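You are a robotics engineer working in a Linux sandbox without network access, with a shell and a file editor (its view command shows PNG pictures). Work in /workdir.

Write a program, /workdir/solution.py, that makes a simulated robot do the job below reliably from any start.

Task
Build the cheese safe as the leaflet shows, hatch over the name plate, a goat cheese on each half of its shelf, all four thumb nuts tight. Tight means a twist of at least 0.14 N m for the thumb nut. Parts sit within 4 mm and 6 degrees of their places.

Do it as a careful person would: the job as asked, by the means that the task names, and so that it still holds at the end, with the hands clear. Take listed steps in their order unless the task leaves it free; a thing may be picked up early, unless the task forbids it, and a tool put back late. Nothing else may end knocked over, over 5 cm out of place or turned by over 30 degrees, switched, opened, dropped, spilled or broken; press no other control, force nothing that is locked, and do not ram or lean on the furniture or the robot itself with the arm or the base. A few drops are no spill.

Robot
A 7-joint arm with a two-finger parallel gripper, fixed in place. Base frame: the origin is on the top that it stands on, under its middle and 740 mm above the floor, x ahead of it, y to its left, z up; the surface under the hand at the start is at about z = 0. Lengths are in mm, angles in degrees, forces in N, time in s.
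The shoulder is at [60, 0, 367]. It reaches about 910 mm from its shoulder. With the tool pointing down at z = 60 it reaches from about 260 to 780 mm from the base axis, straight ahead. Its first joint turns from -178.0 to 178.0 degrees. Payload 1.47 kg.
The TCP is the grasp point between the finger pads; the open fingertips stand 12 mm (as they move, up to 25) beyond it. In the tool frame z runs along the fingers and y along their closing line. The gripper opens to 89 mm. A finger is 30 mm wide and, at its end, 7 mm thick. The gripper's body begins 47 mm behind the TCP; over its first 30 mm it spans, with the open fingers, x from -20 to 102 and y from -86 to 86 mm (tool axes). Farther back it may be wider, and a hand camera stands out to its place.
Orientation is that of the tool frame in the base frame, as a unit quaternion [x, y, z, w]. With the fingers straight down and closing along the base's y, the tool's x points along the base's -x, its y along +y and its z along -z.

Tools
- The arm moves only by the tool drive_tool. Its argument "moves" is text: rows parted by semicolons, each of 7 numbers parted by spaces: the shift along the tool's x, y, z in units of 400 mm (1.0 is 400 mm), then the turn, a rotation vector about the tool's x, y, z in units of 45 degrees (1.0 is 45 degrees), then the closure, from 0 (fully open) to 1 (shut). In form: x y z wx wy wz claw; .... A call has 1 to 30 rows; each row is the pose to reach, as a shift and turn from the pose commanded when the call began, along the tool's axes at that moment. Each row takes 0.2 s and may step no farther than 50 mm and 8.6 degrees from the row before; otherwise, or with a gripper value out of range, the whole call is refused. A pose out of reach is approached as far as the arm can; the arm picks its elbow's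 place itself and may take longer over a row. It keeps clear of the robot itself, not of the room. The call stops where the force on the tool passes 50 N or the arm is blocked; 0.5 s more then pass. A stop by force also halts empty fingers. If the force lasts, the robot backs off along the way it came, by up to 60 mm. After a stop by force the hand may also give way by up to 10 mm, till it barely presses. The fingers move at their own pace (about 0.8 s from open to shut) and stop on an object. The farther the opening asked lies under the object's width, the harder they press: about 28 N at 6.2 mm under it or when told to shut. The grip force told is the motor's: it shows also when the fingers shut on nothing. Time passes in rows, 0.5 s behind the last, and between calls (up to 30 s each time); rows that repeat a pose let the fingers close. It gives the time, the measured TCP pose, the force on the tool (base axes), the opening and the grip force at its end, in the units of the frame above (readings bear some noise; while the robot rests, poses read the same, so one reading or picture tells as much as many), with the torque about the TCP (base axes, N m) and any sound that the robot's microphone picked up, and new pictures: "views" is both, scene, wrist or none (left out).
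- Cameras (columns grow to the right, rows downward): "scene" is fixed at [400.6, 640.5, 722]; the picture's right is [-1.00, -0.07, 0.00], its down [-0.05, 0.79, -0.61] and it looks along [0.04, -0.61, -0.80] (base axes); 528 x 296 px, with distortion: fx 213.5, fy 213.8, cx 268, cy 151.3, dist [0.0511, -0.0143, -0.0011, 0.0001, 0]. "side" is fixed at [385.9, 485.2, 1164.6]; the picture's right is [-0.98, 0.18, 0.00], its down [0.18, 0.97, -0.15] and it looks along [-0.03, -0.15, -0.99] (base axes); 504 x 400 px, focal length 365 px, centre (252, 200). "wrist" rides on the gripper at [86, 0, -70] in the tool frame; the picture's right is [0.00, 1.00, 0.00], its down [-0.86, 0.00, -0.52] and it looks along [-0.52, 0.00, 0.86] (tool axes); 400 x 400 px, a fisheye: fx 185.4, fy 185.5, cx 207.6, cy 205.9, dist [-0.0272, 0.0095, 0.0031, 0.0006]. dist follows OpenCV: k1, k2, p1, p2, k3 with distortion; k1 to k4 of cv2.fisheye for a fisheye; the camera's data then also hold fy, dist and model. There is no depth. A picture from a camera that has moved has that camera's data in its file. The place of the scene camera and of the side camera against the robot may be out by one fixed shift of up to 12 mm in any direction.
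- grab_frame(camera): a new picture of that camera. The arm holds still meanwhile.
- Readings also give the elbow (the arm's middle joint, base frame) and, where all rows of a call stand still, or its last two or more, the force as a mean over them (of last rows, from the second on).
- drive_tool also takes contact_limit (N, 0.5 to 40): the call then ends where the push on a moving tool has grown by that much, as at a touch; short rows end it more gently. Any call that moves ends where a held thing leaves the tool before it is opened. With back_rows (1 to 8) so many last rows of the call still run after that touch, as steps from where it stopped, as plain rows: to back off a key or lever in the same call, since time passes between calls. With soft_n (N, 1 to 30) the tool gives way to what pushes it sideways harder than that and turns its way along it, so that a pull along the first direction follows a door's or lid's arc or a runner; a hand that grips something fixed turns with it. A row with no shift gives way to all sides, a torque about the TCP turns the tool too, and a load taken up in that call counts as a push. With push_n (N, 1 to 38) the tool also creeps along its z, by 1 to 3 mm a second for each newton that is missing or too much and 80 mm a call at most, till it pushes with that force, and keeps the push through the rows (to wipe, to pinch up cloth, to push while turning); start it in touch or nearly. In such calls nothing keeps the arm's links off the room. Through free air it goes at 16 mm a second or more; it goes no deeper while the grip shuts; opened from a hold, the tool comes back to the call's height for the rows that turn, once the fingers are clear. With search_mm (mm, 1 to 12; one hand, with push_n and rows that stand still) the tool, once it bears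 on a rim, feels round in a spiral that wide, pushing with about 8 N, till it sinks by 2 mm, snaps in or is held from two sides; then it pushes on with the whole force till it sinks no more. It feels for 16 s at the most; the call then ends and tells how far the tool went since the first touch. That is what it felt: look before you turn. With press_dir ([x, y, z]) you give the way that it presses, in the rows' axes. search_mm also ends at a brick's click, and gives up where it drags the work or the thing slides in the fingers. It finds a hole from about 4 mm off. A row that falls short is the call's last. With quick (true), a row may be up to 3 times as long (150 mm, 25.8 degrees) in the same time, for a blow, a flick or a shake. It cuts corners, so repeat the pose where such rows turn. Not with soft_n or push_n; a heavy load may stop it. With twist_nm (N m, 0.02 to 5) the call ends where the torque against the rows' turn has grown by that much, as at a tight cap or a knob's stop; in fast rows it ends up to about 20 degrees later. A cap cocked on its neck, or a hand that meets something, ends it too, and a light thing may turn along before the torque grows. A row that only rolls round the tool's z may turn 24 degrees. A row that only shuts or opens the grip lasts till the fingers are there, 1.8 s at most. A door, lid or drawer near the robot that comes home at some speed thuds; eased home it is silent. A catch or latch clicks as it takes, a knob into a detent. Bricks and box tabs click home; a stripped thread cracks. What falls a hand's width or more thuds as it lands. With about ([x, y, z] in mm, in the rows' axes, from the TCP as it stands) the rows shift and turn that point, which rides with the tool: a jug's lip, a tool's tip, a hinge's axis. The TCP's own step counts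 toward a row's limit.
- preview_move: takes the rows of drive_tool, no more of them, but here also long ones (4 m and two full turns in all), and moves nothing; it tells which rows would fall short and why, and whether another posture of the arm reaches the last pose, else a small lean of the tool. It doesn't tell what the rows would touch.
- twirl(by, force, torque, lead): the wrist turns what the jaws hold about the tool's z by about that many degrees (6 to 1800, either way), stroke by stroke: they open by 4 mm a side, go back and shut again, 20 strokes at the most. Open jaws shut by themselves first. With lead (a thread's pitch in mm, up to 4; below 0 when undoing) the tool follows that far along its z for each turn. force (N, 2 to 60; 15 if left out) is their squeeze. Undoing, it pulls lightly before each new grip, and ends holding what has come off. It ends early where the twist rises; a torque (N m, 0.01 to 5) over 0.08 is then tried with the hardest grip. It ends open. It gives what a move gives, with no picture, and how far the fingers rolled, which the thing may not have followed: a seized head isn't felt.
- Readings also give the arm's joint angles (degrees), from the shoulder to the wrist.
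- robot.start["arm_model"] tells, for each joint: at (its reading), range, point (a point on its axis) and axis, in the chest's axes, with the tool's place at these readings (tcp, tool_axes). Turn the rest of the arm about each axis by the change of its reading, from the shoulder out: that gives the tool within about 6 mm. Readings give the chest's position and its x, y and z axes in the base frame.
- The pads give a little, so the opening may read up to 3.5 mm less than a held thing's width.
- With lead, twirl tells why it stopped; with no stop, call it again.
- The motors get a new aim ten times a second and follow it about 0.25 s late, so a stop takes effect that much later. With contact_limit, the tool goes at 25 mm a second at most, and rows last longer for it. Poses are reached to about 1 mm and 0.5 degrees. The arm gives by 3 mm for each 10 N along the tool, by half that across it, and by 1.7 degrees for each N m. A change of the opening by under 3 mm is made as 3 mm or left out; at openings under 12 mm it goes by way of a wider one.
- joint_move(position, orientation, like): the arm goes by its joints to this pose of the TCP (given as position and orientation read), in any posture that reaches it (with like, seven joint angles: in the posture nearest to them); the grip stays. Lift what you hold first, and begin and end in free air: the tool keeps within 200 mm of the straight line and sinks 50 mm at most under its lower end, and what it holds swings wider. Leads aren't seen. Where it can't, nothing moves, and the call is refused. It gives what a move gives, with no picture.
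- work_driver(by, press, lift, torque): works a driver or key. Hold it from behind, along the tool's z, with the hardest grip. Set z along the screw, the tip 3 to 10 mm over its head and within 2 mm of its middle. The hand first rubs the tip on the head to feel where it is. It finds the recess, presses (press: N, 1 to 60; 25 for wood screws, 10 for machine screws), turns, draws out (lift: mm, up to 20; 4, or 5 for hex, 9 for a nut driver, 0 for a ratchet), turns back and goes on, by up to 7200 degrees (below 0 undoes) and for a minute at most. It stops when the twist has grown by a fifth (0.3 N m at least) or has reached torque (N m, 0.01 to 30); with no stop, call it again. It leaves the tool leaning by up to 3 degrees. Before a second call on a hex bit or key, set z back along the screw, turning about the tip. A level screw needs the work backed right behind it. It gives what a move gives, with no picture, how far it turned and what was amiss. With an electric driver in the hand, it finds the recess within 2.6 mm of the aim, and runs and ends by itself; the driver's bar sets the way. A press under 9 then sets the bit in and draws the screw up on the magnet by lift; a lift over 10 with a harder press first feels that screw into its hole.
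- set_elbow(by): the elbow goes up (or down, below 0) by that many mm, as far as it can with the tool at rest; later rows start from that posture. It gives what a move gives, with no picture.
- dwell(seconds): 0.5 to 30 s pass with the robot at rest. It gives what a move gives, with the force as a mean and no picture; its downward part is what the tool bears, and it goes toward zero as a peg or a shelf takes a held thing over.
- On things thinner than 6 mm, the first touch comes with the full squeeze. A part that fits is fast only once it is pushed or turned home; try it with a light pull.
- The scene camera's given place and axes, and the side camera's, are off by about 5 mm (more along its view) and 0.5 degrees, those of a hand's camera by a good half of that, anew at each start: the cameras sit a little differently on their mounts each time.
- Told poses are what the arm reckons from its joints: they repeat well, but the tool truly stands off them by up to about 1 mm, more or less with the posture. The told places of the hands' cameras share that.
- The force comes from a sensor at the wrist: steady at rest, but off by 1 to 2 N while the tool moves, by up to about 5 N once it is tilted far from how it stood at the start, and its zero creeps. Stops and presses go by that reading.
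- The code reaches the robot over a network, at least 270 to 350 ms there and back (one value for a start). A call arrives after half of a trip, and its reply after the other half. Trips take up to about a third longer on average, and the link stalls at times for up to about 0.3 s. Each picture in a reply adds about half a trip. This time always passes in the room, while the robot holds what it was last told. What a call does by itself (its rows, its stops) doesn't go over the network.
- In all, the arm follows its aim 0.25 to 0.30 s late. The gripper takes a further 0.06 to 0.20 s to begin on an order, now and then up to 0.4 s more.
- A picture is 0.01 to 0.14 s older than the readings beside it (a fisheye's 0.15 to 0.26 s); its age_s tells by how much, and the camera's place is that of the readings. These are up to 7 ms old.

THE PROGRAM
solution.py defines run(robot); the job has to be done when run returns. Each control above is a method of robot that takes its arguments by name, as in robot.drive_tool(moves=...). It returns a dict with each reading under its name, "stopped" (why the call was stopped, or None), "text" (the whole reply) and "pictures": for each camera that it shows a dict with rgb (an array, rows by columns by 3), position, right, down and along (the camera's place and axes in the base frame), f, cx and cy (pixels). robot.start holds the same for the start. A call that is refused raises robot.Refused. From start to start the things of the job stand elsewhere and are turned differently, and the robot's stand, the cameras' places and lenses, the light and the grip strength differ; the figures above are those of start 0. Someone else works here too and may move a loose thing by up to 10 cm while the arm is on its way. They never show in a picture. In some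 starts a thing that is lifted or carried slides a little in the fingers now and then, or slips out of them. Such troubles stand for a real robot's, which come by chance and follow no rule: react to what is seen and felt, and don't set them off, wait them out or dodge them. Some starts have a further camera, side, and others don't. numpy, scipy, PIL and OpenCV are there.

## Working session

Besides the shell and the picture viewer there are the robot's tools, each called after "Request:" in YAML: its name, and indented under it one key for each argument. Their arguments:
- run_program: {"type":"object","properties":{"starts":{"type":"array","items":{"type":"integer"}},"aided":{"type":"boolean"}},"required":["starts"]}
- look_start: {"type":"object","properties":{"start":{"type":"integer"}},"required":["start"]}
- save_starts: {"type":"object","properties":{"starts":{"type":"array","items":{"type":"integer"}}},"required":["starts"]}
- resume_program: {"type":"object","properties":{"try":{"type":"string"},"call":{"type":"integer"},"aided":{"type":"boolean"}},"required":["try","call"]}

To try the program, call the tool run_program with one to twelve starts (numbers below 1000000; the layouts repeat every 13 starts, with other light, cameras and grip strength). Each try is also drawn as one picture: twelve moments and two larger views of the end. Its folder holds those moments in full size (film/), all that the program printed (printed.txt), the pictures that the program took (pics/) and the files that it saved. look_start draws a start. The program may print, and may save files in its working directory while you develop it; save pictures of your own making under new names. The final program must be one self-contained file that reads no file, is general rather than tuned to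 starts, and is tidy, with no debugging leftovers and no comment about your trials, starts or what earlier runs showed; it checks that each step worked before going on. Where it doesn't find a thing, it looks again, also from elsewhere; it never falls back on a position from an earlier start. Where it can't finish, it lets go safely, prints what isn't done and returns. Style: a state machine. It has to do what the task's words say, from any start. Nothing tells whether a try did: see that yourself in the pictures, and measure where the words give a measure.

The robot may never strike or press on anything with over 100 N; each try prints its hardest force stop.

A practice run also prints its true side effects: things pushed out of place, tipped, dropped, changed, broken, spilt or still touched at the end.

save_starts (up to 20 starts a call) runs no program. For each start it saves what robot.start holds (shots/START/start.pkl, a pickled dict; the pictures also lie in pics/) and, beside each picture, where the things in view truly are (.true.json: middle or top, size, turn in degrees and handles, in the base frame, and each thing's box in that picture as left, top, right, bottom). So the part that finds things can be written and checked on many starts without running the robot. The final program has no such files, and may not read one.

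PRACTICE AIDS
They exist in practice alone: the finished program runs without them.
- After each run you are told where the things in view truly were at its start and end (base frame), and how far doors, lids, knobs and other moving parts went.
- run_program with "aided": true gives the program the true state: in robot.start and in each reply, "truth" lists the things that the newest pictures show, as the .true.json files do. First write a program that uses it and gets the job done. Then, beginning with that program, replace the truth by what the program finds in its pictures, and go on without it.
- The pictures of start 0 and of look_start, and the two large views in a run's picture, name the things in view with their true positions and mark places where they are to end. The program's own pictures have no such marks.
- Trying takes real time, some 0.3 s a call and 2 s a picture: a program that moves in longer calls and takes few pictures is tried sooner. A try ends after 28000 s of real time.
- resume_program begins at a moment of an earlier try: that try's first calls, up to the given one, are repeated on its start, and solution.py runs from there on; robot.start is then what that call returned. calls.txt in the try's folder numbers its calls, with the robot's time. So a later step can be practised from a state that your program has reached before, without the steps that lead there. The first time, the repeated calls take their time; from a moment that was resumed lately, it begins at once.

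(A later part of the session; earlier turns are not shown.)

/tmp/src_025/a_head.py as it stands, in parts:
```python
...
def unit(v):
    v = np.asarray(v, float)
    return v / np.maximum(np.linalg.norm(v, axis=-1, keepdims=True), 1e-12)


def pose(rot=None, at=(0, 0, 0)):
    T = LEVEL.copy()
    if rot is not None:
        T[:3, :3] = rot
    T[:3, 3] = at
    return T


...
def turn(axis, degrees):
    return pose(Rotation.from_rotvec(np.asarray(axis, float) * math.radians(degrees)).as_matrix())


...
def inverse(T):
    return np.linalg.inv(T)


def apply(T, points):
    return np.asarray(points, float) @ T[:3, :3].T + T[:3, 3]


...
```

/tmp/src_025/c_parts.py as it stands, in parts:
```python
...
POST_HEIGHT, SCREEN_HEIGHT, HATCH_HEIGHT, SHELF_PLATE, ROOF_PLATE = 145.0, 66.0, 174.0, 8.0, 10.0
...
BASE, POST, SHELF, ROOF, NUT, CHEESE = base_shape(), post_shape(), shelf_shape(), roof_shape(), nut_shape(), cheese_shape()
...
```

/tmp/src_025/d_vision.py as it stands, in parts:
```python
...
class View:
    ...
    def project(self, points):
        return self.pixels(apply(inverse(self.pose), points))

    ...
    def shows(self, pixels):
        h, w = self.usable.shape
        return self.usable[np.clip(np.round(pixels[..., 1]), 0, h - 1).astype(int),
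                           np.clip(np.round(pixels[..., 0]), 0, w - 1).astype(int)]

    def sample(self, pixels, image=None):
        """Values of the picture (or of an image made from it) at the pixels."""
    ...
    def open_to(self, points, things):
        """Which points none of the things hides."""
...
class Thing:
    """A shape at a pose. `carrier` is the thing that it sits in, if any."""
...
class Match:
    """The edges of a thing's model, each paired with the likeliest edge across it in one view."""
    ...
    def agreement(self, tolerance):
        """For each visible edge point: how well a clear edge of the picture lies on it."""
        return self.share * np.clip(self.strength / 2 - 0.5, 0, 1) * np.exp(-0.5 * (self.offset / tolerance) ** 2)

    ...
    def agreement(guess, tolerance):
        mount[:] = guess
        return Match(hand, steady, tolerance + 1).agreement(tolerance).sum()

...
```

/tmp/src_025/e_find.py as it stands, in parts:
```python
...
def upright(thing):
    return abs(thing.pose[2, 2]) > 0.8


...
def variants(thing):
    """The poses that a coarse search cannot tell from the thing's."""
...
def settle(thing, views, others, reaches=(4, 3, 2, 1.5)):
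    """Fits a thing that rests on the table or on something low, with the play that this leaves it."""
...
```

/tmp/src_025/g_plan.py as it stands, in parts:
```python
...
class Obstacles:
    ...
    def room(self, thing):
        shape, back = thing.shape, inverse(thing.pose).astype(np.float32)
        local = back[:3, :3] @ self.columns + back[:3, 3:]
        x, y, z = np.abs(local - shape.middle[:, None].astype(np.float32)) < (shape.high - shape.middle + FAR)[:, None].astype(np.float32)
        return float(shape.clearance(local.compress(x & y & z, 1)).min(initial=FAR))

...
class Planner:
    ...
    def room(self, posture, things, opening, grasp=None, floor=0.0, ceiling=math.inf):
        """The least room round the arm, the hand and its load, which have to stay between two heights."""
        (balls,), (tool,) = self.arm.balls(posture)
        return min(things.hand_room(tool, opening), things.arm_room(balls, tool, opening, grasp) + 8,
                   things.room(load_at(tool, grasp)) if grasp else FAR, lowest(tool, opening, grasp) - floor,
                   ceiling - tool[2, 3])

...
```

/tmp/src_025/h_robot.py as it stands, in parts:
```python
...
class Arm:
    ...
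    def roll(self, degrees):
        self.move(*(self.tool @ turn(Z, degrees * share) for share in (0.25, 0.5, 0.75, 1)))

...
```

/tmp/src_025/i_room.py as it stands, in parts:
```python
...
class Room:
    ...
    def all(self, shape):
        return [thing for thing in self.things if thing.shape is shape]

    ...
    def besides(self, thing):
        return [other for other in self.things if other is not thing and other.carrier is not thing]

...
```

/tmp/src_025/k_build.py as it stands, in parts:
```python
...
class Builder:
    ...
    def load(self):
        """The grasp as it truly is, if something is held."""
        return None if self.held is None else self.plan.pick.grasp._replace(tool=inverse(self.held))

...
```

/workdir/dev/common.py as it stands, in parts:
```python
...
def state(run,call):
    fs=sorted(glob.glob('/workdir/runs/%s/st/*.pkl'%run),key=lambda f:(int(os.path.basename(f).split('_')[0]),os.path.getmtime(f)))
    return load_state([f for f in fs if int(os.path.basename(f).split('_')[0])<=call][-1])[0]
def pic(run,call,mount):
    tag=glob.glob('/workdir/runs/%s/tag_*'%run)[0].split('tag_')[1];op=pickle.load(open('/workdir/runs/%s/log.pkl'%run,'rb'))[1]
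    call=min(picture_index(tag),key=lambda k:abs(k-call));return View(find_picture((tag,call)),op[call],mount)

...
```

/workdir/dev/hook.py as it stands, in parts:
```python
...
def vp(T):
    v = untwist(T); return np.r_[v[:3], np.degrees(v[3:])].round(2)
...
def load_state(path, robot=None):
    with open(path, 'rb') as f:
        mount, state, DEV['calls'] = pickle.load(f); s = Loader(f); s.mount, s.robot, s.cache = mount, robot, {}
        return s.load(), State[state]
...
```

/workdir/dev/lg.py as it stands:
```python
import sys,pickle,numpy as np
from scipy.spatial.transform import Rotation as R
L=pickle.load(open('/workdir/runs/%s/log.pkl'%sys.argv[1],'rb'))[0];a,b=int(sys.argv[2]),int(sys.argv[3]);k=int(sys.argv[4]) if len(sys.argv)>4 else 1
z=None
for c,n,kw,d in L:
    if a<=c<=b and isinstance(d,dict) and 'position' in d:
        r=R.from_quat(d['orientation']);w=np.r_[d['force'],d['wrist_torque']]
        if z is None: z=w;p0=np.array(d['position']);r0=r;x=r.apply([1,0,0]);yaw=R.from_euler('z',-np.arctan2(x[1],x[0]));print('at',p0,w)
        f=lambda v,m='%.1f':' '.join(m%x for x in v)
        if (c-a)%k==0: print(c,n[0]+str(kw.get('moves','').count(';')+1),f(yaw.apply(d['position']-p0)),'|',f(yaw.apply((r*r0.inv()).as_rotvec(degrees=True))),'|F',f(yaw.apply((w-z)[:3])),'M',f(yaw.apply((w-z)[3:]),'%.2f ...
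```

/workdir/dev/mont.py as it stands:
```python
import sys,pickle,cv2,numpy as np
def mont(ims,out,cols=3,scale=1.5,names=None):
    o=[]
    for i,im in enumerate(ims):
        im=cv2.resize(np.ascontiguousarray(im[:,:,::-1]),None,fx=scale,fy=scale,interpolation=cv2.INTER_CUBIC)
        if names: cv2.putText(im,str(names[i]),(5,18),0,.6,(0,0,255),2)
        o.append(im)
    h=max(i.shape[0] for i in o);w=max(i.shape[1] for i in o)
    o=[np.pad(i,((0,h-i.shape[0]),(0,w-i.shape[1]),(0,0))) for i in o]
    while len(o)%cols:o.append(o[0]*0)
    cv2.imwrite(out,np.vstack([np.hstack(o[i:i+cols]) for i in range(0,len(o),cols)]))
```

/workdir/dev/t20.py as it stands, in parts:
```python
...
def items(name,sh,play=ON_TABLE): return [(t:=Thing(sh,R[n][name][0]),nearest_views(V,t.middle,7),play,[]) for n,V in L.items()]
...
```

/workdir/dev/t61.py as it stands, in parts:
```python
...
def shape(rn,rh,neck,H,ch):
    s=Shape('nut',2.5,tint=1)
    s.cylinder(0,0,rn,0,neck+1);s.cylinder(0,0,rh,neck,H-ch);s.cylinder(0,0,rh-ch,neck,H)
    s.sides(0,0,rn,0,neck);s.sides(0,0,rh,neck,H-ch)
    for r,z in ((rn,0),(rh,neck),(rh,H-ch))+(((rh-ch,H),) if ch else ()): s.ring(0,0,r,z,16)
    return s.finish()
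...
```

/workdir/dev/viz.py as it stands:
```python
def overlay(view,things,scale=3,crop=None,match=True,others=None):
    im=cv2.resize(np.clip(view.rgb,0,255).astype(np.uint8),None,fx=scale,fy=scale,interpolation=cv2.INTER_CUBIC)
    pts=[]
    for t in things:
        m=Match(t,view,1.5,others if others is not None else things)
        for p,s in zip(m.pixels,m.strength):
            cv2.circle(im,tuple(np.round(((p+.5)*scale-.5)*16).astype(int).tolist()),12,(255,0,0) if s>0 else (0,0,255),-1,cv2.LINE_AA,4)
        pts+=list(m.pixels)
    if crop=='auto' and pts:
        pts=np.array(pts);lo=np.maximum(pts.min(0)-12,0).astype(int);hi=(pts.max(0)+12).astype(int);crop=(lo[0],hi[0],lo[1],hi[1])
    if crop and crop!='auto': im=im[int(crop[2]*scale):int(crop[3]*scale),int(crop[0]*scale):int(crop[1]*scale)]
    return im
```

```bash
cd /workdir; sed -n '95,346p' src/d_vision.py
```

```text
        return np.concatenate([xy / r * np.sin(theta), np.cos(theta)], -1) @ self.pose[:3, :3].T

    def on_level(self, pixels, z):
        rays = self.rays(pixels)
        return self.eye + rays * ((z - self.eye[2]) / np.minimum(rays[..., 2:], -1e-3))

    def shows(self, pixels):
        h, w = self.usable.shape
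        return self.usable[np.clip(np.round(pixels[..., 1]), 0, h - 1).astype(int),
                           np.clip(np.round(pixels[..., 0]), 0, w - 1).astype(int)]

    def sample(self, pixels, image=None):
        """Values of the picture (or of an image made from it) at the pixels."""
        image = self.rgb if image is None else image
        grid = np.asarray(pixels, np.float32).reshape(-1, 2)
        n, width = len(grid), 1024
        grid = np.pad(grid, ((0, -n % width if n else width), (0, 0))).reshape(-1, width, 2)
        values = cv2.remap(image, grid, None, cv2.INTER_LINEAR, borderMode=cv2.BORDER_REPLICATE)
        return values.reshape((-1,) + image.shape[2:])[:n].reshape(pixels.shape[:-1] + image.shape[2:])

    def open_to(self, points, things):
        """Which points none of the things hides."""
        seen = np.ones(len(points), bool)
        for thing in things:
            back = inverse(thing.pose)
            eye, local = apply(back, self.eye), apply(back, points)
            ray = local - eye
            along = np.clip(((thing.shape.middle - eye) * ray).sum(1) / (ray * ray).sum(1), 0, 1)
            near = seen & (np.linalg.norm(eye + ray * along[:, None] - thing.shape.middle, axis=1) < thing.shape.radius)
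            if near.any():
                seen[near] = ~thing.shape.hides(eye, local[near])
        return seen


def hand_outline(opening):
    """Convex solids, in the tool's frame, that cover what the wrist camera sees of the hand."""
    half, tip = opening / 2, fingertip(opening)
    solids = [list(itertools.product((-20, 27), (-56, 56), (-120, -46)))]
    for side in (1, -1):
        solids.append([(x, side * (half + y), tip - z) for x in (-15, 15.5)
                       for y, z in ((0, 0), (6, 0), (9.5, 8), (15, 14), (15, 44), (0, 44))])
        solids.append([(x, side * y, z) for x in (-14, 14.5)
                       for y, z in ((half + 17, tip - 38), (half - 1, tip - 42), (half / 2 - 2, -50),
                                    (54 + 0.4 * opening, -38 - 0.25 * opening), (50, -75))])
    return [np.array(solid, float) for solid in solids]


def fingertip(opening):
    """How far the fingertips stand beyond the TCP at this opening."""
    return np.interp(opening, (0, 15, 30, 48, 70, 89), (25, 24.8, 23.8, 21.6, 17.3, 12))


class Thing:
    """A shape at a pose. `carrier` is the thing that it sits in, if any."""

    def __init__(self, shape, T, carrier=None):
        self.shape, self.pose, self.carrier = shape, T, carrier

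    @property
    def middle(self):
        return apply(self.pose, self.shape.middle)

    @property
    def skin(self):
        return apply(self.pose, self.shape.skin)

    def distance(self, points):
        return self.shape.distance(apply(inverse(self.pose), points))

    def gap(self, other):
        """The room between two things, below zero where they run into one another."""
        between = np.linalg.norm(self.middle - other.middle) - self.shape.radius - other.shape.radius
        return between if between > 60 else min(self.distance(other.skin).min(), other.distance(self.skin).min())


class Match:
    """The edges of a thing's model, each paired with the likeliest edge across it in one view."""

    def __init__(self, thing, view, reach, others=()):
        shape, T = thing.shape, thing.pose
        eye = apply(inverse(T), view.eye)
        local = shape.edges(eye)
        world = apply(T, local)
        pixels = view.project(world)
        index = np.flatnonzero(view.shows(pixels))
        index = index[~shape.hides(eye, local[index])]
        index = index[view.open_to(world[index], [other for other in others if other is not thing])]
        along = view.project(world[index] + shape.tangents[index] @ T[:3, :3].T * 0.1) - pixels[index]
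        span = np.linalg.norm(along, axis=1) * 10 * shape.spans[index]
        inside = shape.inner_side(eye, local[index], shape.tangents[index]) if shape.tint else np.ones(len(index))
        keep = (span > 0.8) & (inside != 0)
        index, along, span, inside = index[keep], unit(along[keep]), span[keep], inside[keep]
        self.view, self.index, self.local, self.pixels = view, index, local[index], pixels[index]
        self.normal = along[:, ::-1] * (1, -1) * inside[:, None]
        self.count, self.share, self.telling = len(index), np.minimum(span, 5) / 5, shape.telling[index]
        if not self.count:
            self.offset = self.weight = self.strength = np.zeros(0)
            return
        self._search(shape.tint, along, span, reach)
        ids = shape.ids[index]
        gap = self.pixels[None] - self.pixels[:, None]
        across = np.abs((gap * self.normal[:, None]).sum(2))
        crowded = ((np.abs((gap * along[:, None]).sum(2)) < np.maximum(span, 2)[None] * 0.6)
                   & (np.abs(along @ along.T) > 0.9) & (ids[None] != ids[:, None]))
        doubt = (crowded * across * np.exp(-0.5 * (across / 1.6) ** 2)).max(1)
        self.weight = self.share * (self.strength > 0) / (0.2 ** 2 + (0.9 / np.maximum(self.strength, 1)) ** 2 + doubt ** 2)
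        self.weight /= 1 + EDGE_BIAS ** 2 * np.bincount(ids, self.weight)[ids]

    def _search(self, tint, along, span, reach):
        view = self.view
        steps = np.arange(-math.ceil(2 * reach) - 3, math.ceil(2 * reach) + 4) * 0.5
        spread = np.clip(span / 2, 0.6, 2.5)[:, None] * np.linspace(-1, 1, 5)
        grid = (self.pixels[:, None, None] + self.normal[:, None, None] * steps[:, None, None]
                + along[:, None, None] * spread[:, None, :, None])
        if tint:
            strip = view.sample(grid, getattr(view, tint)).mean(2)
            slope = np.maximum(strip[:, 3:] - strip[:, :-3], 0) / 1.5
            strength = slope / (0.012 + 0.003 * view.grain)
        else:
            strip = view.sample(grid).mean(2)
            slope = np.linalg.norm(strip[:, 3:] - strip[:, :-3], axis=2) / 1.5
            strength = slope / (0.7 * view.grain + 0.008 * (strip[:, 3:] + strip[:, :-3]).mean(2))
        before, middle, after, strength, steps = slope[:, :-2], slope[:, 1:-1], slope[:, 2:], strength[:, 1:-1], steps[1:-4] + 0.75
        peaks = (middle >= before) & (middle > after) & view.shows(self.pixels[:, None] + self.normal[:, None] * steps[:, None])
        merit = peaks * np.sqrt(np.minimum(strength, 12)) * (strength > 1) * np.exp(-0.5 * (steps / (0.6 * reach)) ** 2)
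        best = np.arange(self.count), merit.argmax(1)
        bend = np.minimum(before[best] - 2 * middle[best] + after[best], -1e-6)
        self.offset = steps[best[1]] + np.clip(0.25 * (before[best] - after[best]) / bend, -0.25, 0.25)
        self.strength = np.where(merit[best] > 0, strength[best], 0)

    def agreement(self, tolerance):
        """For each visible edge point: how well a clear edge of the picture lies on it."""
        return self.share * np.clip(self.strength / 2 - 0.5, 0, 1) * np.exp(-0.5 * (self.offset / tolerance) ** 2)

    def rates(self, T, seat=LEVEL):
        """Errors in pixels with the thing at T @ seat, and how they change with a twist of T and with one of the camera."""
        to_camera, local = inverse(self.view.pose) @ T, apply(seat, self.local)
        point = apply(to_camera, local)
        pixels = self.view.pixels(point)
        rate = np.stack([((self.view.pixels(point + 0.01 * axis) - pixels) * self.normal).sum(1) * 100 for axis in np.eye(3)], 1)
        own = rate @ to_camera[:3, :3]
        error = self.offset - ((pixels - self.pixels) * self.normal).sum(1)
        return error, np.c_[own, np.cross(local, own)], -np.c_[rate, np.cross(point, rate)]


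def stiffness(T, shifts, turns, frame=None):
    """Information matrix for a twist of the pose T, from its play along and about the axes of `frame` (level ones, if left out)."""
    seen = inverse(pose(None, T[:3, 3]) if frame is None else frame) @ T
    R = seen[:3, :3]
    change = np.block([[R, np.cross(seen[:3, 3], R.T).T], [0 * R, R]]) / np.r_[shifts, np.radians(turns)][:, None]
    return change.T @ change


ON_TABLE = ((30, 30, 0.4), (0.1, 0.1, 20))
MEASURED = ((2, 2, 0.7), (0.15, 0.15, 0.7))
SEATED = ((1.5, 1, 0.5), (1, 0.3, 1))


def fit(thing, views, others=(), reaches=(4, 3, 2, 1.5), play=ON_TABLE, frame=None):
    """Moves a thing, with those of the others that it carries, onto its edges in the views. Returns their support."""
    prior, info = thing.pose, stiffness(thing.pose, *play, frame)
    seats = [(part, inverse(thing.pose) @ part.pose) for part in with_riders(thing, others)]
    for reach in reaches:
        matches = [(match, seat) for part, seat in seats for view in views if (match := Match(part, view, reach, others)).count]
        for scale in (0.6, 0.4, 0.3):
            A, b = info.copy(), -info @ untwist(inverse(prior) @ thing.pose)
            for match, seat in matches:
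                error, rate, _ = match.rates(thing.pose, seat)
                weight = match.weight / (1 + (error / (scale * reach)) ** 2) ** 2
                A += rate.T @ (rate * weight[:, None])
                b += rate.T @ (weight * error)
            thing.pose = thing.pose @ twist(np.linalg.solve(A, b))
        for part, seat in seats:
            part.pose = thing.pose @ seat
    return support(thing, views, others)


def with_riders(thing, others):
    return [thing] + [other for other in others if other.carrier is thing]


def support(thing, views, others=(), tolerance=0.8):
    """The share of a thing's visible edges that the views bear out."""
    tolerance += 0.5 * bool(thing.shape.tint)
    matches = [Match(part, view, 1.5 * tolerance + 0.3, others) for part in with_riders(thing, others) for view in views]
    sums = sum((np.c_[m.agreement(tolerance), m.share].T @ np.c_[np.ones(m.count), m.telling] for m in matches), np.zeros((2, 2)))
    every, telling = sums[0] / (sums[1] + 4)
    return float(min(every, telling + 0.15))


def open_hand_shape():
    """The edges of the fully open hand that the wrist camera sees."""
    s = Shape('open hand', 2)
    for a, b, step in (((-13.54, 44.26, 8), (-13.53, 44.15, -22), 2), ((-11, 44.55, 10.28), (9.99, 44.46, 10.15), 2),
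                       ((14.52, 47.81, 10.83), (14.55, 51.21, 10.85), 1), ((16.04, 51.26, 9.52), (16.24, 51.24, -2.48), 2),
                       ((12.27, 55.12, -7.94), (12.04, 55.37, -24.93), 2), ((25.34, 2, -47.46), (24.94, 28, -47.59), 2),
                       ((25.04, 47.46, -56), (24.65, 48.71, -62.93), 1), ((25.38, 37.15, -48.62), (24.71, 43.83, -51), 1)):
        for side in (1, -1):
            s.line(np.multiply(a, (1, side, 1)), np.multiply(b, (1, side, 1)), step)
    return s


def calibrate(views, things=()):
    """Fits the camera's mount to the open hand, which stands still in all views, and to things that rest on the table."""
    mount, steady = views[0].mount, copy.copy(views[0])
    steady.rgb, steady.usable, steady.grain = np.mean([view.rgb for view in views], 0), np.ones_like(steady.usable), 1.0
    hand = Thing(open_hand_shape(), steady.tool)

    def agreement(guess, tolerance):
        mount[:] = guess
        return Match(hand, steady, tolerance + 1).agreement(tolerance).sum()

    def refined(guess):
        mount[:] = guess
        for reach in (3, 3, 2, 2, 1.5, 1.5, 1.5):
            adjust_mount(hand, steady, views, things, reach)
        return mount.copy()

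    guesses = [mount.copy()]
    if not things:
        offsets = itertools.product(np.arange(-4.5, 5, 1.5), np.arange(-6, 7, 1.5), np.arange(-14, 15, 2))
        guesses = sorted((shift(*offset) for offset in offsets), key=lambda guess: -agreement(guess, 1.5))[:16]
    mount[:] = max(map(refined, guesses), key=lambda guess: agreement(guess, 0.4))
    for view in views:
        view.mask()


def adjust_mount(hand, steady, views, things, reach):
    """One step of the joint fit of the mount and the things' poses."""
    mount, play, n = steady.mount, np.r_[2, 2, 5, np.radians([0.3] * 3)], 6 + 6 * len(things)
    A, b = np.zeros((n, n)), np.zeros(n)
    A[:6, :6], b[:6] = np.diag(1 / play ** 2), -untwist(mount) / play ** 2
    sightings = [(hand, steady, np.arange(6), 1)]
    for i, thing in enumerate(things):
        own, info = np.arange(6) + 6 + 6 * i, stiffness(thing.pose, (30, 30, 1), (0.25, 0.25, 20))
        A[np.ix_(own, own)] += info
        b[own] -= info @ untwist(inverse(flat(*thing.pose[:2, 3], bearing(thing.pose[:3, 0]))) @ thing.pose)
        sightings += [(thing, view, np.r_[0:6, own], 0.05) for view in nearest_views(views, thing.middle, 8)]
    for thing, view, unknowns, trust in sightings:
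        match = Match(thing, view, reach, () if thing is hand else things)
        if match.count:
            error, rate, camera_rate = match.rates(thing.pose)
            J = np.c_[camera_rate, rate][:, :len(unknowns)]
            weight = trust * match.weight / (1 + (error / (0.45 * reach)) ** 2) ** 2
            A[np.ix_(unknowns, unknowns)] += J.T @ (J * weight[:, None])
            b[unknowns] += J.T @ (weight * error)
    step = np.linalg.solve(A, b).reshape(-1, 6)
    mount[:] = mount @ twist(step[0])
    for thing, change in zip(things, step[1:]):
        thing.pose = thing.pose @ twist(change)
```

```bash
cd /workdir; cat > dev/t75.py <<'E'
exec(open('/workdir/dev/common.py').read())
run='025_start71'
b=state(run,134);print(b.thing.shape.name,len(b.views));th=b.thing;V=b.views;T0=th.pose.copy()
for T in variants(Thing(POST,T0)):
    t=Thing(POST,T);o=b.room.besides(th);s=settle(t,V,o)
    ms=[Match(t,v,1.5,o) for v in V]
    print(round(s,2),vp(inverse(T)@t.pose),[(round(m.agreement(.8).sum()/m.share.sum(),2),round((m.agreement(.8)*m.telling).sum()/(m.share*m.telling).sum(),2),int(m.telling.sum())) for m in ms])
ims=[]
for v in V+[pic(run,138,b.arm.mount),pic(run,177,b.arm.mount)]:
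    p=apply(T0,(0,0,145)) if len(ims)<3 else np.array([565,-9,165.]);c=v.project(p);r=40
    ims.append(cv2.resize(cv2.getRectSubPix(v.rgb.astype(np.uint8),(2*r,2*r),tuple(map(float,c))),(320,320),interpolation=cv2.INTER_CUBIC))
cv2.imwrite('v/a.png',np.hstack(ims)[:,:,::-1])
E
python dev/t75.py
```

```text
post 2
0.74 [ 0.11 -0.19 -0.01 -0.08 -0.05 -0.02] [(np.float64(0.76), np.float64(0.79), 42), (np.float64(0.75), np.float64(0.69), 45)]
0.56 [-0.09 -0.    0.04 -0.01  0.02 -0.17] [(np.float64(0.5), np.float64(0.65), 44), (np.float64(0.67), np.float64(0.58), 48)]
0.6 [-0.44 -0.21  0.1  -0.1   0.17  0.07] [(np.float64(0.52), np.float64(0.72), 46), (np.float64(0.71), np.float64(0.64), 50)]
0.73 [-0.03  0.24 -0.01  0.08  0.01  0.13] [(np.float64(0.72), np.float64(0.87), 43), (np.float64(0.77), np.float64(0.74), 47)]
```

View /workdir/v/a.png

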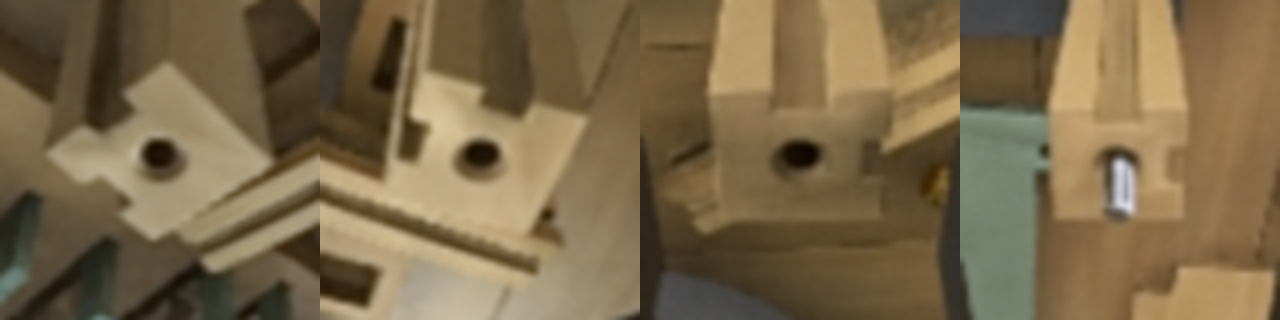

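```bash
cd /workdir; sed -n '1,94p' src/d_vision.py; cat src/b_shape.py | sed -n '1,143p' | grep -n "def \|class "
```

```text
# ---------------------------------------------------------------- pictures

CAMERA = pose(np.array([[0, 1, 0], [-0.8566, 0, -0.516], [-0.516, 0, 0.8566]]).T, (86.4, 0, -70))
# redness and its spread, yellowness and its spread, least brightness against the table
COLOURS = {'wood': (0.1, 0.05, 0.2, 0.09, 0), 'slate': (-0.02, 0.03, -0.01, 0.05, 0), 'green': (-0.06, 0.04, 0.09, 0.07, 0),
           'cheese': (0.02, 0.035, 0.085, 0.04, 0.8), 'paper': (0, 0.03, 0, 0.05, 0.8), 'brass': (0.12, 0.12, 0.65, 0.3, 0),
           'board': (0.145, 0.03, 0.235, 0.07, 0)}
EDGE_BIAS = 0.2  # pixels by which light and bevels shift a whole edge


class View:
    """A picture of the wrist camera. `mount` is shared by all views: the camera's true pose against its told one."""

    def __init__(self, picture, opening, mount):
        self.told = pose(Rotation.from_matrix(np.array([picture[k] for k in ('right', 'down', 'along')]).T).as_matrix(),
                         picture['position'])
        self.focal = np.array([picture['f'], picture.get('fy', picture['f'])])
        self.centre = np.array([picture['cx'], picture['cy']])
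        self.lens = np.array(picture['dist'], float)
        self.mount, self.opening = mount, opening
        self.tool = self.told @ inverse(CAMERA)
        rgb = picture['rgb'].astype(np.float32)
        h, w = rgb.shape[:2]
        white = np.median(rgb[int(0.87 * h):int(0.95 * h), int(0.4 * w):int(0.6 * w)].reshape(-1, 3), axis=0)
        self.rgb = rgb * (white.mean() / np.maximum(white, 1)).astype(np.float32)
        self.mask()
        grey = self.rgb.mean(2)
        grain = np.abs(grey - cv2.GaussianBlur(grey, (0, 0), 1.2))[self.usable]
        self.light = float(np.percentile(grey[self.usable], 70))
        self.grain = max(0.5, 1.5 * float(np.median(grain)))

    def pale(self):
        """An image in which cheese is about 0.25 above wood."""
        _, green, blue = cv2.GaussianBlur(self.rgb, (0, 0), 0.6).transpose(2, 0, 1)
        return -cv2.morphologyEx((green - blue) / (green + 8), cv2.MORPH_CLOSE, np.ones((3, 3), np.uint8))

    def brassy(self):
        """An image in which brass, with its glints, is about 0.3 above wood."""
        _, green, blue = cv2.GaussianBlur(self.rgb, (0, 0), 0.6).transpose(2, 0, 1)
        yellow = (green - blue) / (green + 8)
        glint = np.maximum(green / cv2.medianBlur(green.clip(8, 255).astype(np.uint8), 31) - 1.2, 0)
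        return cv2.morphologyEx(np.maximum(yellow, np.minimum(yellow + glint, 0.6)), cv2.MORPH_CLOSE, np.ones((3, 3), np.uint8))

    def likeness(self, colour):
        """How like the named colour each pixel is, from 0 to 1."""
        red, green, blue = cv2.GaussianBlur(self.rgb, (0, 0), 0.7).transpose(2, 0, 1) + 2
        if colour == 'bright':
            return np.log(green / self.light + 0.3) * 2
        redness, yellowness = (red - green) / (red + green), (green - blue) / (green + blue)
        warm, warm_spread, yellow, yellow_spread, least_light = COLOURS[colour]
        if colour == 'board':  # it is only a little redder than the table
            table = self.likeness('wood') > 0.5
            warm += np.median(redness[table]) - COLOURS['wood'][0] if table.any() else 0
        away = ((redness - warm) / warm_spread) ** 2 + ((yellowness - yellow) / yellow_spread) ** 2
        return np.clip(8 * (green / self.light - least_light), 0, 1) / (1 + away ** 2)

    @property
    def pose(self):
        return self.told @ self.mount

    @property
    def eye(self):
        return self.pose[:3, 3]

    def mask(self):
        """Marks where the picture shows the room: inside the lens's circle and not the hand."""
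        mask = np.zeros(self.rgb.shape[:2], np.uint8)
        cv2.circle(mask, (int(round(self.centre[0])), int(round(self.centre[1]))), int(1.09 * self.focal[0]), 1, -1)
        for solid in hand_outline(self.opening):
            hull = cv2.convexHull(self.project(apply(self.tool, solid)).astype(np.float32))
            cv2.fillConvexPoly(mask, np.round(hull * 8).astype(np.int32), 0, shift=3)
        self.usable = cv2.erode(mask, np.ones((5, 5), np.uint8), borderValue=0).astype(bool)

    def _stretch(self, theta):
        t = theta * theta
        return 1 + t * (self.lens[0] + t * (self.lens[1] + t * (self.lens[2] + t * self.lens[3])))

    def pixels(self, local):
        """Pixels of points given in the camera's frame."""
        r = np.hypot(local[..., 0], local[..., 1]) + 1e-9
        theta = np.minimum(np.arctan2(r, local[..., 2]), 1.6)
        return local[..., :2] * (theta * self._stretch(theta) / r)[..., None] * self.focal + self.centre

    def project(self, points):
        return self.pixels(apply(inverse(self.pose), points))

    def rays(self, pixels):
        xy = (np.asarray(pixels, float) - self.centre) / self.focal
        r = np.linalg.norm(xy, axis=-1, keepdims=True) + 1e-9
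        theta = r
        for _ in range(6):
            theta = r / self._stretch(theta)
3:class Shape:
8:    def __init__(self, name, step, tint=None):
18:    def box(self, x0, x1, y0, y1, z0, z1):
21:    def cylinder(self, x, y, radius, z0, z1):
24:    def _add(self, points, tangents, span, limb=0.0):
31:    def line(self, a, b, step=None, limb=0.0):
37:    def loop(self, corners, z, step=None):
41:    def prism(self, corners, z0, z1, step=None):
47:    def ring(self, x, y, radius, z, n):
52:    def sides(self, x, y, radius, z0, z1, step=None):
57:    def paint(self, colour, inside, outside=()):
61:    def edges(self, eye):
68:    def hides(self, eye, points, slack=0.25):
91:    def inner_side(self, eye, points, tangents):
97:    def distance(self, points):
101:    def clearance(self, columns):
103:        def joined(a, b):
108:    def finish(self):
119:    def _skin(self, step=9):
121:        def spread(a, b):
131:def rectangle(x0, x1, y0, y1):
135:def oval(x, y, z, n=12):
140:def border(x, y, z):
```

```bash
cd /workdir; cat > dev/t76.py <<'E'
# dataset of post sightings: (run, call, kind, pose, views, others)
exec(open('/workdir/dev/common.py').read())
def groove_marks(post, views, others):
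    """For each side of a post, how plainly the views show a groove in it (above 0) or none (below 0)."""
    across = np.r_[-9.5, -8.3, np.linspace(-4.6, 4.6, 9), 8.3, 9.5]
    marks = np.zeros(4)
    for side, view in itertools.product(range(4), views):
        T = post.pose @ turn(Z, 90 * side)
        eye = apply(inverse(T), view.eye)
        strips = [([(12.9, z)], normal, 1) for z, normal in ((0, -Z), (POST_HEIGHT, Z))]
        strips += [([(15, z + i) for i in range(0, 25, 4)], X, WS) for z in range(10, 120, 25)]
        for rows, normal, trust in strips:
            points = np.array([[(x, y, z) for y in across] for x, z in rows], float)
            ray = eye - points.mean((0, 1))
            world = apply(T, points.reshape(-1, 3))
            pixels, facing = view.project(world), unit(ray) @ normal
            if facing > 0.25 and view.shows(pixels).all() and view.open_to(world, others).all():
                shade = np.log(view.sample(pixels).sum(1) + 20).reshape(len(rows), -1).mean(0)
                plain = np.interp(across, (-9, 9), (shade[:2].mean(), shade[-2:].mean()))
                contrast = np.abs(shade - plain)[2:-2].max() - 0.5 * abs(plain[0] - plain[-1])
                RAW.append((side < 2, normal is X, contrast, facing, np.linalg.norm(ray)))
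                marks[side] += trust * min(1, (170 / np.linalg.norm(ray)) ** 2) * np.clip(contrast / C0 - 1, -1, 1)
    return marks
RAW=[];WS=0.3;C0=0.05
def dataset():
    for run in sorted(glob.glob('/workdir/runs/02[3-5]_*')):
        name=run.split('/')[-1]
        fs=sorted(glob.glob(run+'/st/*.pkl'),key=lambda f:(int(os.path.basename(f).split('_')[0]),os.path.getmtime(f)))
        tr=open(run+'/trace.txt').read()
        import re
        calls=[int(c) for c in re.findall(r'\[(\d+)\] plan post',tr)];placed=[int(c) for c in re.findall(r'\[(\d+)\] placed post',tr)]
        for c in calls:
            f=run+'/st/%d_GRASP.pkl'%c
            if os.path.exists(f):
                b=load_state(f)[0];yield name,c,'up' if upright(b.thing) else 'lying',b.thing,b.views,b.room.besides(b.thing)
        for c in placed:
            f=run+'/st/%d_CHOOSE.pkl'%c
            if os.path.exists(f):
                b=load_state(f)[0];yield name,c,'placed',b.thing,[pic(name,c,b.arm.mount)],b.room.besides(b.thing)
if __name__=='__main__' and sys.argv[0].endswith('t76.py'):
    R=[]
    for name,c,kind,th,V,O in dataset():
        m=groove_marks(th,V,O);s=m+np.roll(m,-1);R.append((s[0]-s[1:].max(),name,c,kind,m.round(1)))
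    pickle.dump(RAW,open('/tmp/raw.pkl','wb'))
    R.sort(key=lambda r:r[0]);print(len(R))
    for k in ('up','lying','placed'):
        Q=[r for r in R if r[3]==k];print(k,len(Q),np.percentile([r[0] for r in Q],[5,25,50]).round(1))
        for r in Q[:8]: print('  ',round(r[0],2),*r[1:])
    A=np.array(RAW,float)
    for g in (1,0):
        for sd in (0,1): print('groove' if g else 'plain','side' if sd else 'end',np.percentile(A[(A[:,0]==g)&(A[:,1]==sd),2],[2,10,25,50,75,90,98]).round(3))
E
time python dev/t76.py
```

```text
226
up 104 [2.1 2.9 3.2]
   -4.64 025_start71 134 up [ 2.  -0.8 -2.3  3.9]
   1.19 025_start65 247 up [ 1.8  1.9  0.7 -0.2]
   1.37 025_start65 134 up [ 1.   1.  -0.4 -1.9]
   1.43 025_start65 190 up [ 2.2  1.  -0.9 -0.4]
   2.0 025_start69 175 up [ 2.2  1.  -0.3 -1. ]
   2.06 024_start54 189 up [ 2.   2.1 -0.1 -0.9]
   2.27 023_start48 190 up [ 1.6  1.7 -0.7 -1.2]
   2.32 025_start65 297 up [ 1.7  2.5 -0.6 -1.1]
lying 21 [-2.2 -1.1 -0.5]
   -2.81 024_start59 321 lying [-1.   1.   1.8 -1.4]
   -2.23 024_start59 406 lying [ 0.   0.  -1.1  2.2]
   -2.23 023_start40 214 lying [ 0.   0.  -1.   2.2]
   -2.12 025_start72 382 lying [ 0.   0.  -0.9  2.1]
   -1.67 023_start46 235 lying [-0.6  0.6  1.  -0.9]
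   -1.11 023_start45 494 lying [0.  2.2 1.1 0. ]
   -1.06 023_start45 390 lying [-1.1  2.1  0.   0. ]
   -1.05 025_start68 282 lying [0.  2.1 1.1 0. ]
placed 101 [0.  0.8 1.3]
   -1.93 025_start71 177 placed [ 1.9 -0.9  0.   1. ]
   -0.43 025_start70 394 placed [ 0.   1.   0.4 -0.4]
   -0.3 025_start69 167 placed [ 0.   1.   0.3 -0.5]
   -0.15 023_start49 184 placed [ 0.   1.   0.1 -0.2]
   0.0 023_start39 304 placed [0. 0. 0. 0.]
   0.0 023_start41 278 placed [ 0.   1.  -1.4  1. ]
   0.0 025_start73 165 placed [1.  1.9 1.  0. ]
   0.0 025_start75 233 placed [1.  1.9 1.  0. ]
groove end [0.16 0.24 0.39 0.62 0.89 1.1  1.48]
groove side [0.03 0.2  0.29 0.41 0.55 0.7  0.86]
plain end [-0.03 -0.01  0.    0.02  0.03  0.05  0.1 ]
plain side [-0.04 -0.01 -0.01  0.    0.02  0.05  0.48]
real	1m28.351s
user	1m25.424s
sys	0m1.367s
```

```bash
cd /workdir; python dev/lg.py 025_start67 2106 2220 | cut -c1-110 | awk 'NR<32 || NR%6==0'; python - <<'E'
import pickle
L=pickle.load(open('/workdir/runs/025_start67/log.pkl','rb'))[0]
for c,n,kw,d in L:
    if c in (2076,2077,2078,2079): print(c,n,{k:v for k,v in d.items() if k not in('truth','text')} if c==2077 else list(d))
E
```

```text
at [471.1  -2.5 372.1] [-0.3   0.4  -1.5  -0.05 -0.08 -0.04]
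2106 d2 0.0 0.0 0.0 | 0.0 0.0 0.0 |F 0.0 0.0 0.0 M 0.00 0.00 0.00 10.3 
2107 d10 18.7 -20.6 27.7 | 0.1 5.6 -0.1 |F -0.1 -0.2 0.2 M 0.04 -0.01 0.00 10.3 
2108 d3 24.4 -22.0 16.4 | 0.1 7.9 -0.0 |F 0.1 -0.0 0.1 M -0.01 0.03 0.00 10.3 
2109 d1 24.7 -21.7 14.8 | 0.1 8.3 -0.2 |F -0.1 0.0 0.4 M 0.01 -0.01 0.01 10.3 
2110 d1 24.7 -21.7 14.3 | 0.1 8.3 -0.2 |F 0.1 -0.1 0.2 M 0.01 0.01 0.00 10.3 
2111 d1 24.5 -21.9 12.8 | 0.1 8.3 -0.2 |F 0.1 -0.3 0.3 M 0.05 0.02 0.00 10.3 
2112 d1 24.6 -21.8 12.5 | 0.1 8.3 -0.2 |F 0.2 -0.1 0.3 M 0.02 0.02 0.00 10.3 
2113 d1 24.5 -21.8 11.2 | 0.1 8.3 -0.2 |F -0.0 -0.3 0.4 M 0.04 0.01 0.00 10.3 
2114 d1 24.4 -21.6 10.0 | 0.1 8.3 -0.2 |F 0.1 -0.1 0.1 M 0.02 0.04 -0.01 10.3 
2115 d1 24.3 -21.7 9.9 | 0.1 8.3 -0.2 |F 0.1 0.1 0.2 M 0.00 0.03 0.00 10.3 
2116 d1 24.7 -21.7 8.1 | 0.1 8.3 -0.2 |F 0.1 -0.1 0.2 M 0.03 0.01 0.00 10.3 
2117 d1 24.7 -21.6 6.9 | 0.1 8.3 -0.2 |F -0.1 -0.2 0.3 M 0.05 -0.01 -0.01 10.3 
2118 d1 24.7 -21.6 6.8 | 0.1 8.3 -0.2 |F -0.1 -0.3 0.3 M 0.05 -0.02 -0.01 10.3 
2119 d1 24.9 -21.7 5.6 | 0.1 8.3 -0.2 |F 0.5 -0.1 1.5 M 0.02 -0.01 -0.01 10.3 
2120 d5 25.0 -22.8 5.5 | 0.1 8.3 -0.2 |F 1.1 0.1 2.3 M 0.01 0.06 -0.01 10.3 
2121 d5 24.7 -21.3 5.6 | 0.1 8.3 -0.2 |F 0.5 0.1 1.0 M 0.03 0.01 -0.01 10.3 
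2122 d5 24.9 -23.4 5.7 | 0.1 8.3 -0.2 |F 1.1 0.3 2.3 M 0.06 0.03 -0.03 10.3 
2123 d5 25.0 -21.0 5.6 | 0.1 8.3 -0.2 |F 0.7 0.3 1.3 M 0.04 0.03 -0.02 10.3 
2124 d5 23.5 -21.9 6.7 | 0.1 8.2 -0.2 |F 2.3 0.5 3.4 M 0.11 -0.06 -0.05 10.3 
2125 d5 26.7 -21.5 5.1 | 0.1 8.3 -0.2 |F 0.0 0.0 0.0 M 0.01 0.01 0.00 10.3 
2126 d1 26.3 -21.5 3.9 | 0.1 8.3 -0.2 |F 0.1 0.1 -0.1 M -0.01 0.02 0.00 10.3 
2127 d1 26.4 -21.5 3.7 | 0.1 8.3 -0.2 |F 0.3 -0.0 -0.1 M 0.00 0.04 0.00 10.3 
2128 d1 26.4 -21.4 2.2 | 0.1 8.3 -0.2 |F 0.0 0.0 -0.1 M 0.01 0.01 0.00 10.3 
2129 d1 26.4 -21.5 0.9 | 0.1 8.3 -0.2 |F 0.1 -0.2 0.1 M 0.04 0.02 0.00 10.3 
2130 d1 26.4 -21.7 -0.2 | 0.1 8.3 -0.2 |F 0.1 -0.2 0.0 M 0.04 0.02 0.00 10.3 
2131 d1 26.4 -21.7 -0.1 | 0.1 8.3 -0.2 |F 0.1 -0.2 0.0 M 0.04 0.02 0.00 10.3 
2132 d1 26.4 -21.6 -1.5 | 0.1 8.3 -0.2 |F 0.1 -0.0 0.2 M 0.01 0.03 0.00 10.3 
2133 d1 26.4 -21.6 -2.9 | 0.1 8.3 -0.2 |F 0.1 -0.1 0.1 M 0.01 0.03 0.00 10.3 
2134 d1 26.4 -21.6 -4.2 | 0.1 8.3 -0.2 |F 0.0 0.0 0.3 M 0.00 0.01 0.00 10.3 
2135 d1 26.3 -21.7 -4.3 | 0.1 8.3 -0.2 |F -0.1 0.1 0.2 M -0.02 -0.02 0.01 10.3 
2140 d1 26.1 -21.3 -9.4 | -0.4 8.4 -0.2 |F -0.2 0.1 0.1 M -0.01 -0.03 0.00 10.3 
2146 d1 26.1 -21.6 -15.9 | -0.4 8.4 -0.2 |F -0.3 0.1 0.1 M -0.02 -0.04 0.00 10.3 
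2152 d1 25.9 -21.6 -21.5 | -0.8 7.8 -0.2 |F -0.1 0.1 0.2 M -0.02 -0.02 0.00 10.3 
2158 d5 25.5 -23.6 -25.4 | -1.3 7.9 -0.1 |F -0.7 0.3 1.8 M 0.01 -0.07 0.01 10.3 
2164 d5 23.9 -22.9 -25.9 | -1.2 7.8 -0.1 |F -0.5 0.5 2.1 M -0.01 -0.06 -0.01 10.3 
2170 d5 27.2 -24.0 -25.2 | -1.2 8.2 -0.1 |F -1.8 0.4 2.1 M -0.01 0.15 0.00 10.3 
2176 d5 26.6 -24.5 -25.3 | -1.3 8.0 -0.1 |F -1.2 0.4 2.7 M -0.09 0.01 -0.02 10.3 
2182 d5 22.3 -23.1 -26.6 | -1.3 7.7 -0.1 |F 0.3 0.4 2.1 M -0.04 -0.13 -0.01 10.3 
2188 d5 20.4 -22.5 -27.7 | -1.5 7.5 -0.0 |F -0.1 0.6 2.9 M 0.03 -0.09 0.02 10.3 
2194 d5 19.5 -22.5 -28.1 | -1.4 7.5 -0.1 |F 0.8 0.3 1.2 M -0.04 -0.05 -0.01 10.3 
2200 d5 21.9 -22.9 -28.1 | -1.4 7.5 -0.1 |F -0.6 0.4 1.9 M -0.07 0.07 -0.01 10.3 
2206 d5 22.2 -23.9 -27.7 | -1.3 7.5 -0.0 |F -1.6 0.4 1.9 M -0.06 0.17 0.00 10.3 
2212 d5 18.2 -23.0 -27.6 | -1.3 7.0 -0.0 |F 3.0 0.8 3.4 M -0.04 -0.23 -0.02 10.3 
2218 d12 23.8 -20.5 59.1 | -1.4 7.2 -0.0 |F 0.1 0.4 0.1 M -0.06 0.03 -0.01 10.3 
2076 drive_tool ['stopped', 'text', 'clock', 'position', 'orientation', 'force', 'wrist_torque', 'opening', 'finger_force', 'joint angles', 'elbow', "joints allow a turn about the tool's z of", 'chest position', 'chest axes', 'truth']
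2077 drive_tool {'stopped': None, 'clock': 3904.0, 'position': [240.8, 397.0, 185.5], 'orientation': [0.924, 0.383, 0.0, 0.001], 'force': [-0.2, 0.8, -0.9], 'mean force': [-0.29, 0.66, -0.85], 'wrist_torque': [-0.07, -0.07, -0.02], 'opening': 10.3, 'finger_force': 22.0, 'joint angles': [62.0, 6.7, 3.6, 134.7, -0.8, 38.7, 21.2], 'elbow': [98.0, 78.0, 652.1], "joints allow a turn about the tool's z of": [150.0, -200.0], 'chest position': [0.1, 0.3, 367.0], 'chest axes': [[1.0, 0.0, 0.0], [0.0, 1.0, 0.0], [0.0, 0.0, 1.0]]}
2078 drive_tool ['stopped', 'text', 'clock', 'position', 'orientation', 'force', 'mean force', 'wrist_torque', 'opening', 'finger_force', 'joint angles', 'elbow', "joints allow a turn about the tool's z of", 'chest position', 'chest axes', 'truth']
2079 drive_tool ['stopped', 'text', 'clock', 'position', 'orientation', 'force', 'wrist_torque', 'opening', 'finger_force', 'joint angles', 'elbow', "joints allow a turn about the tool's z of", 'chest position', 'chest axes', 'truth']
```

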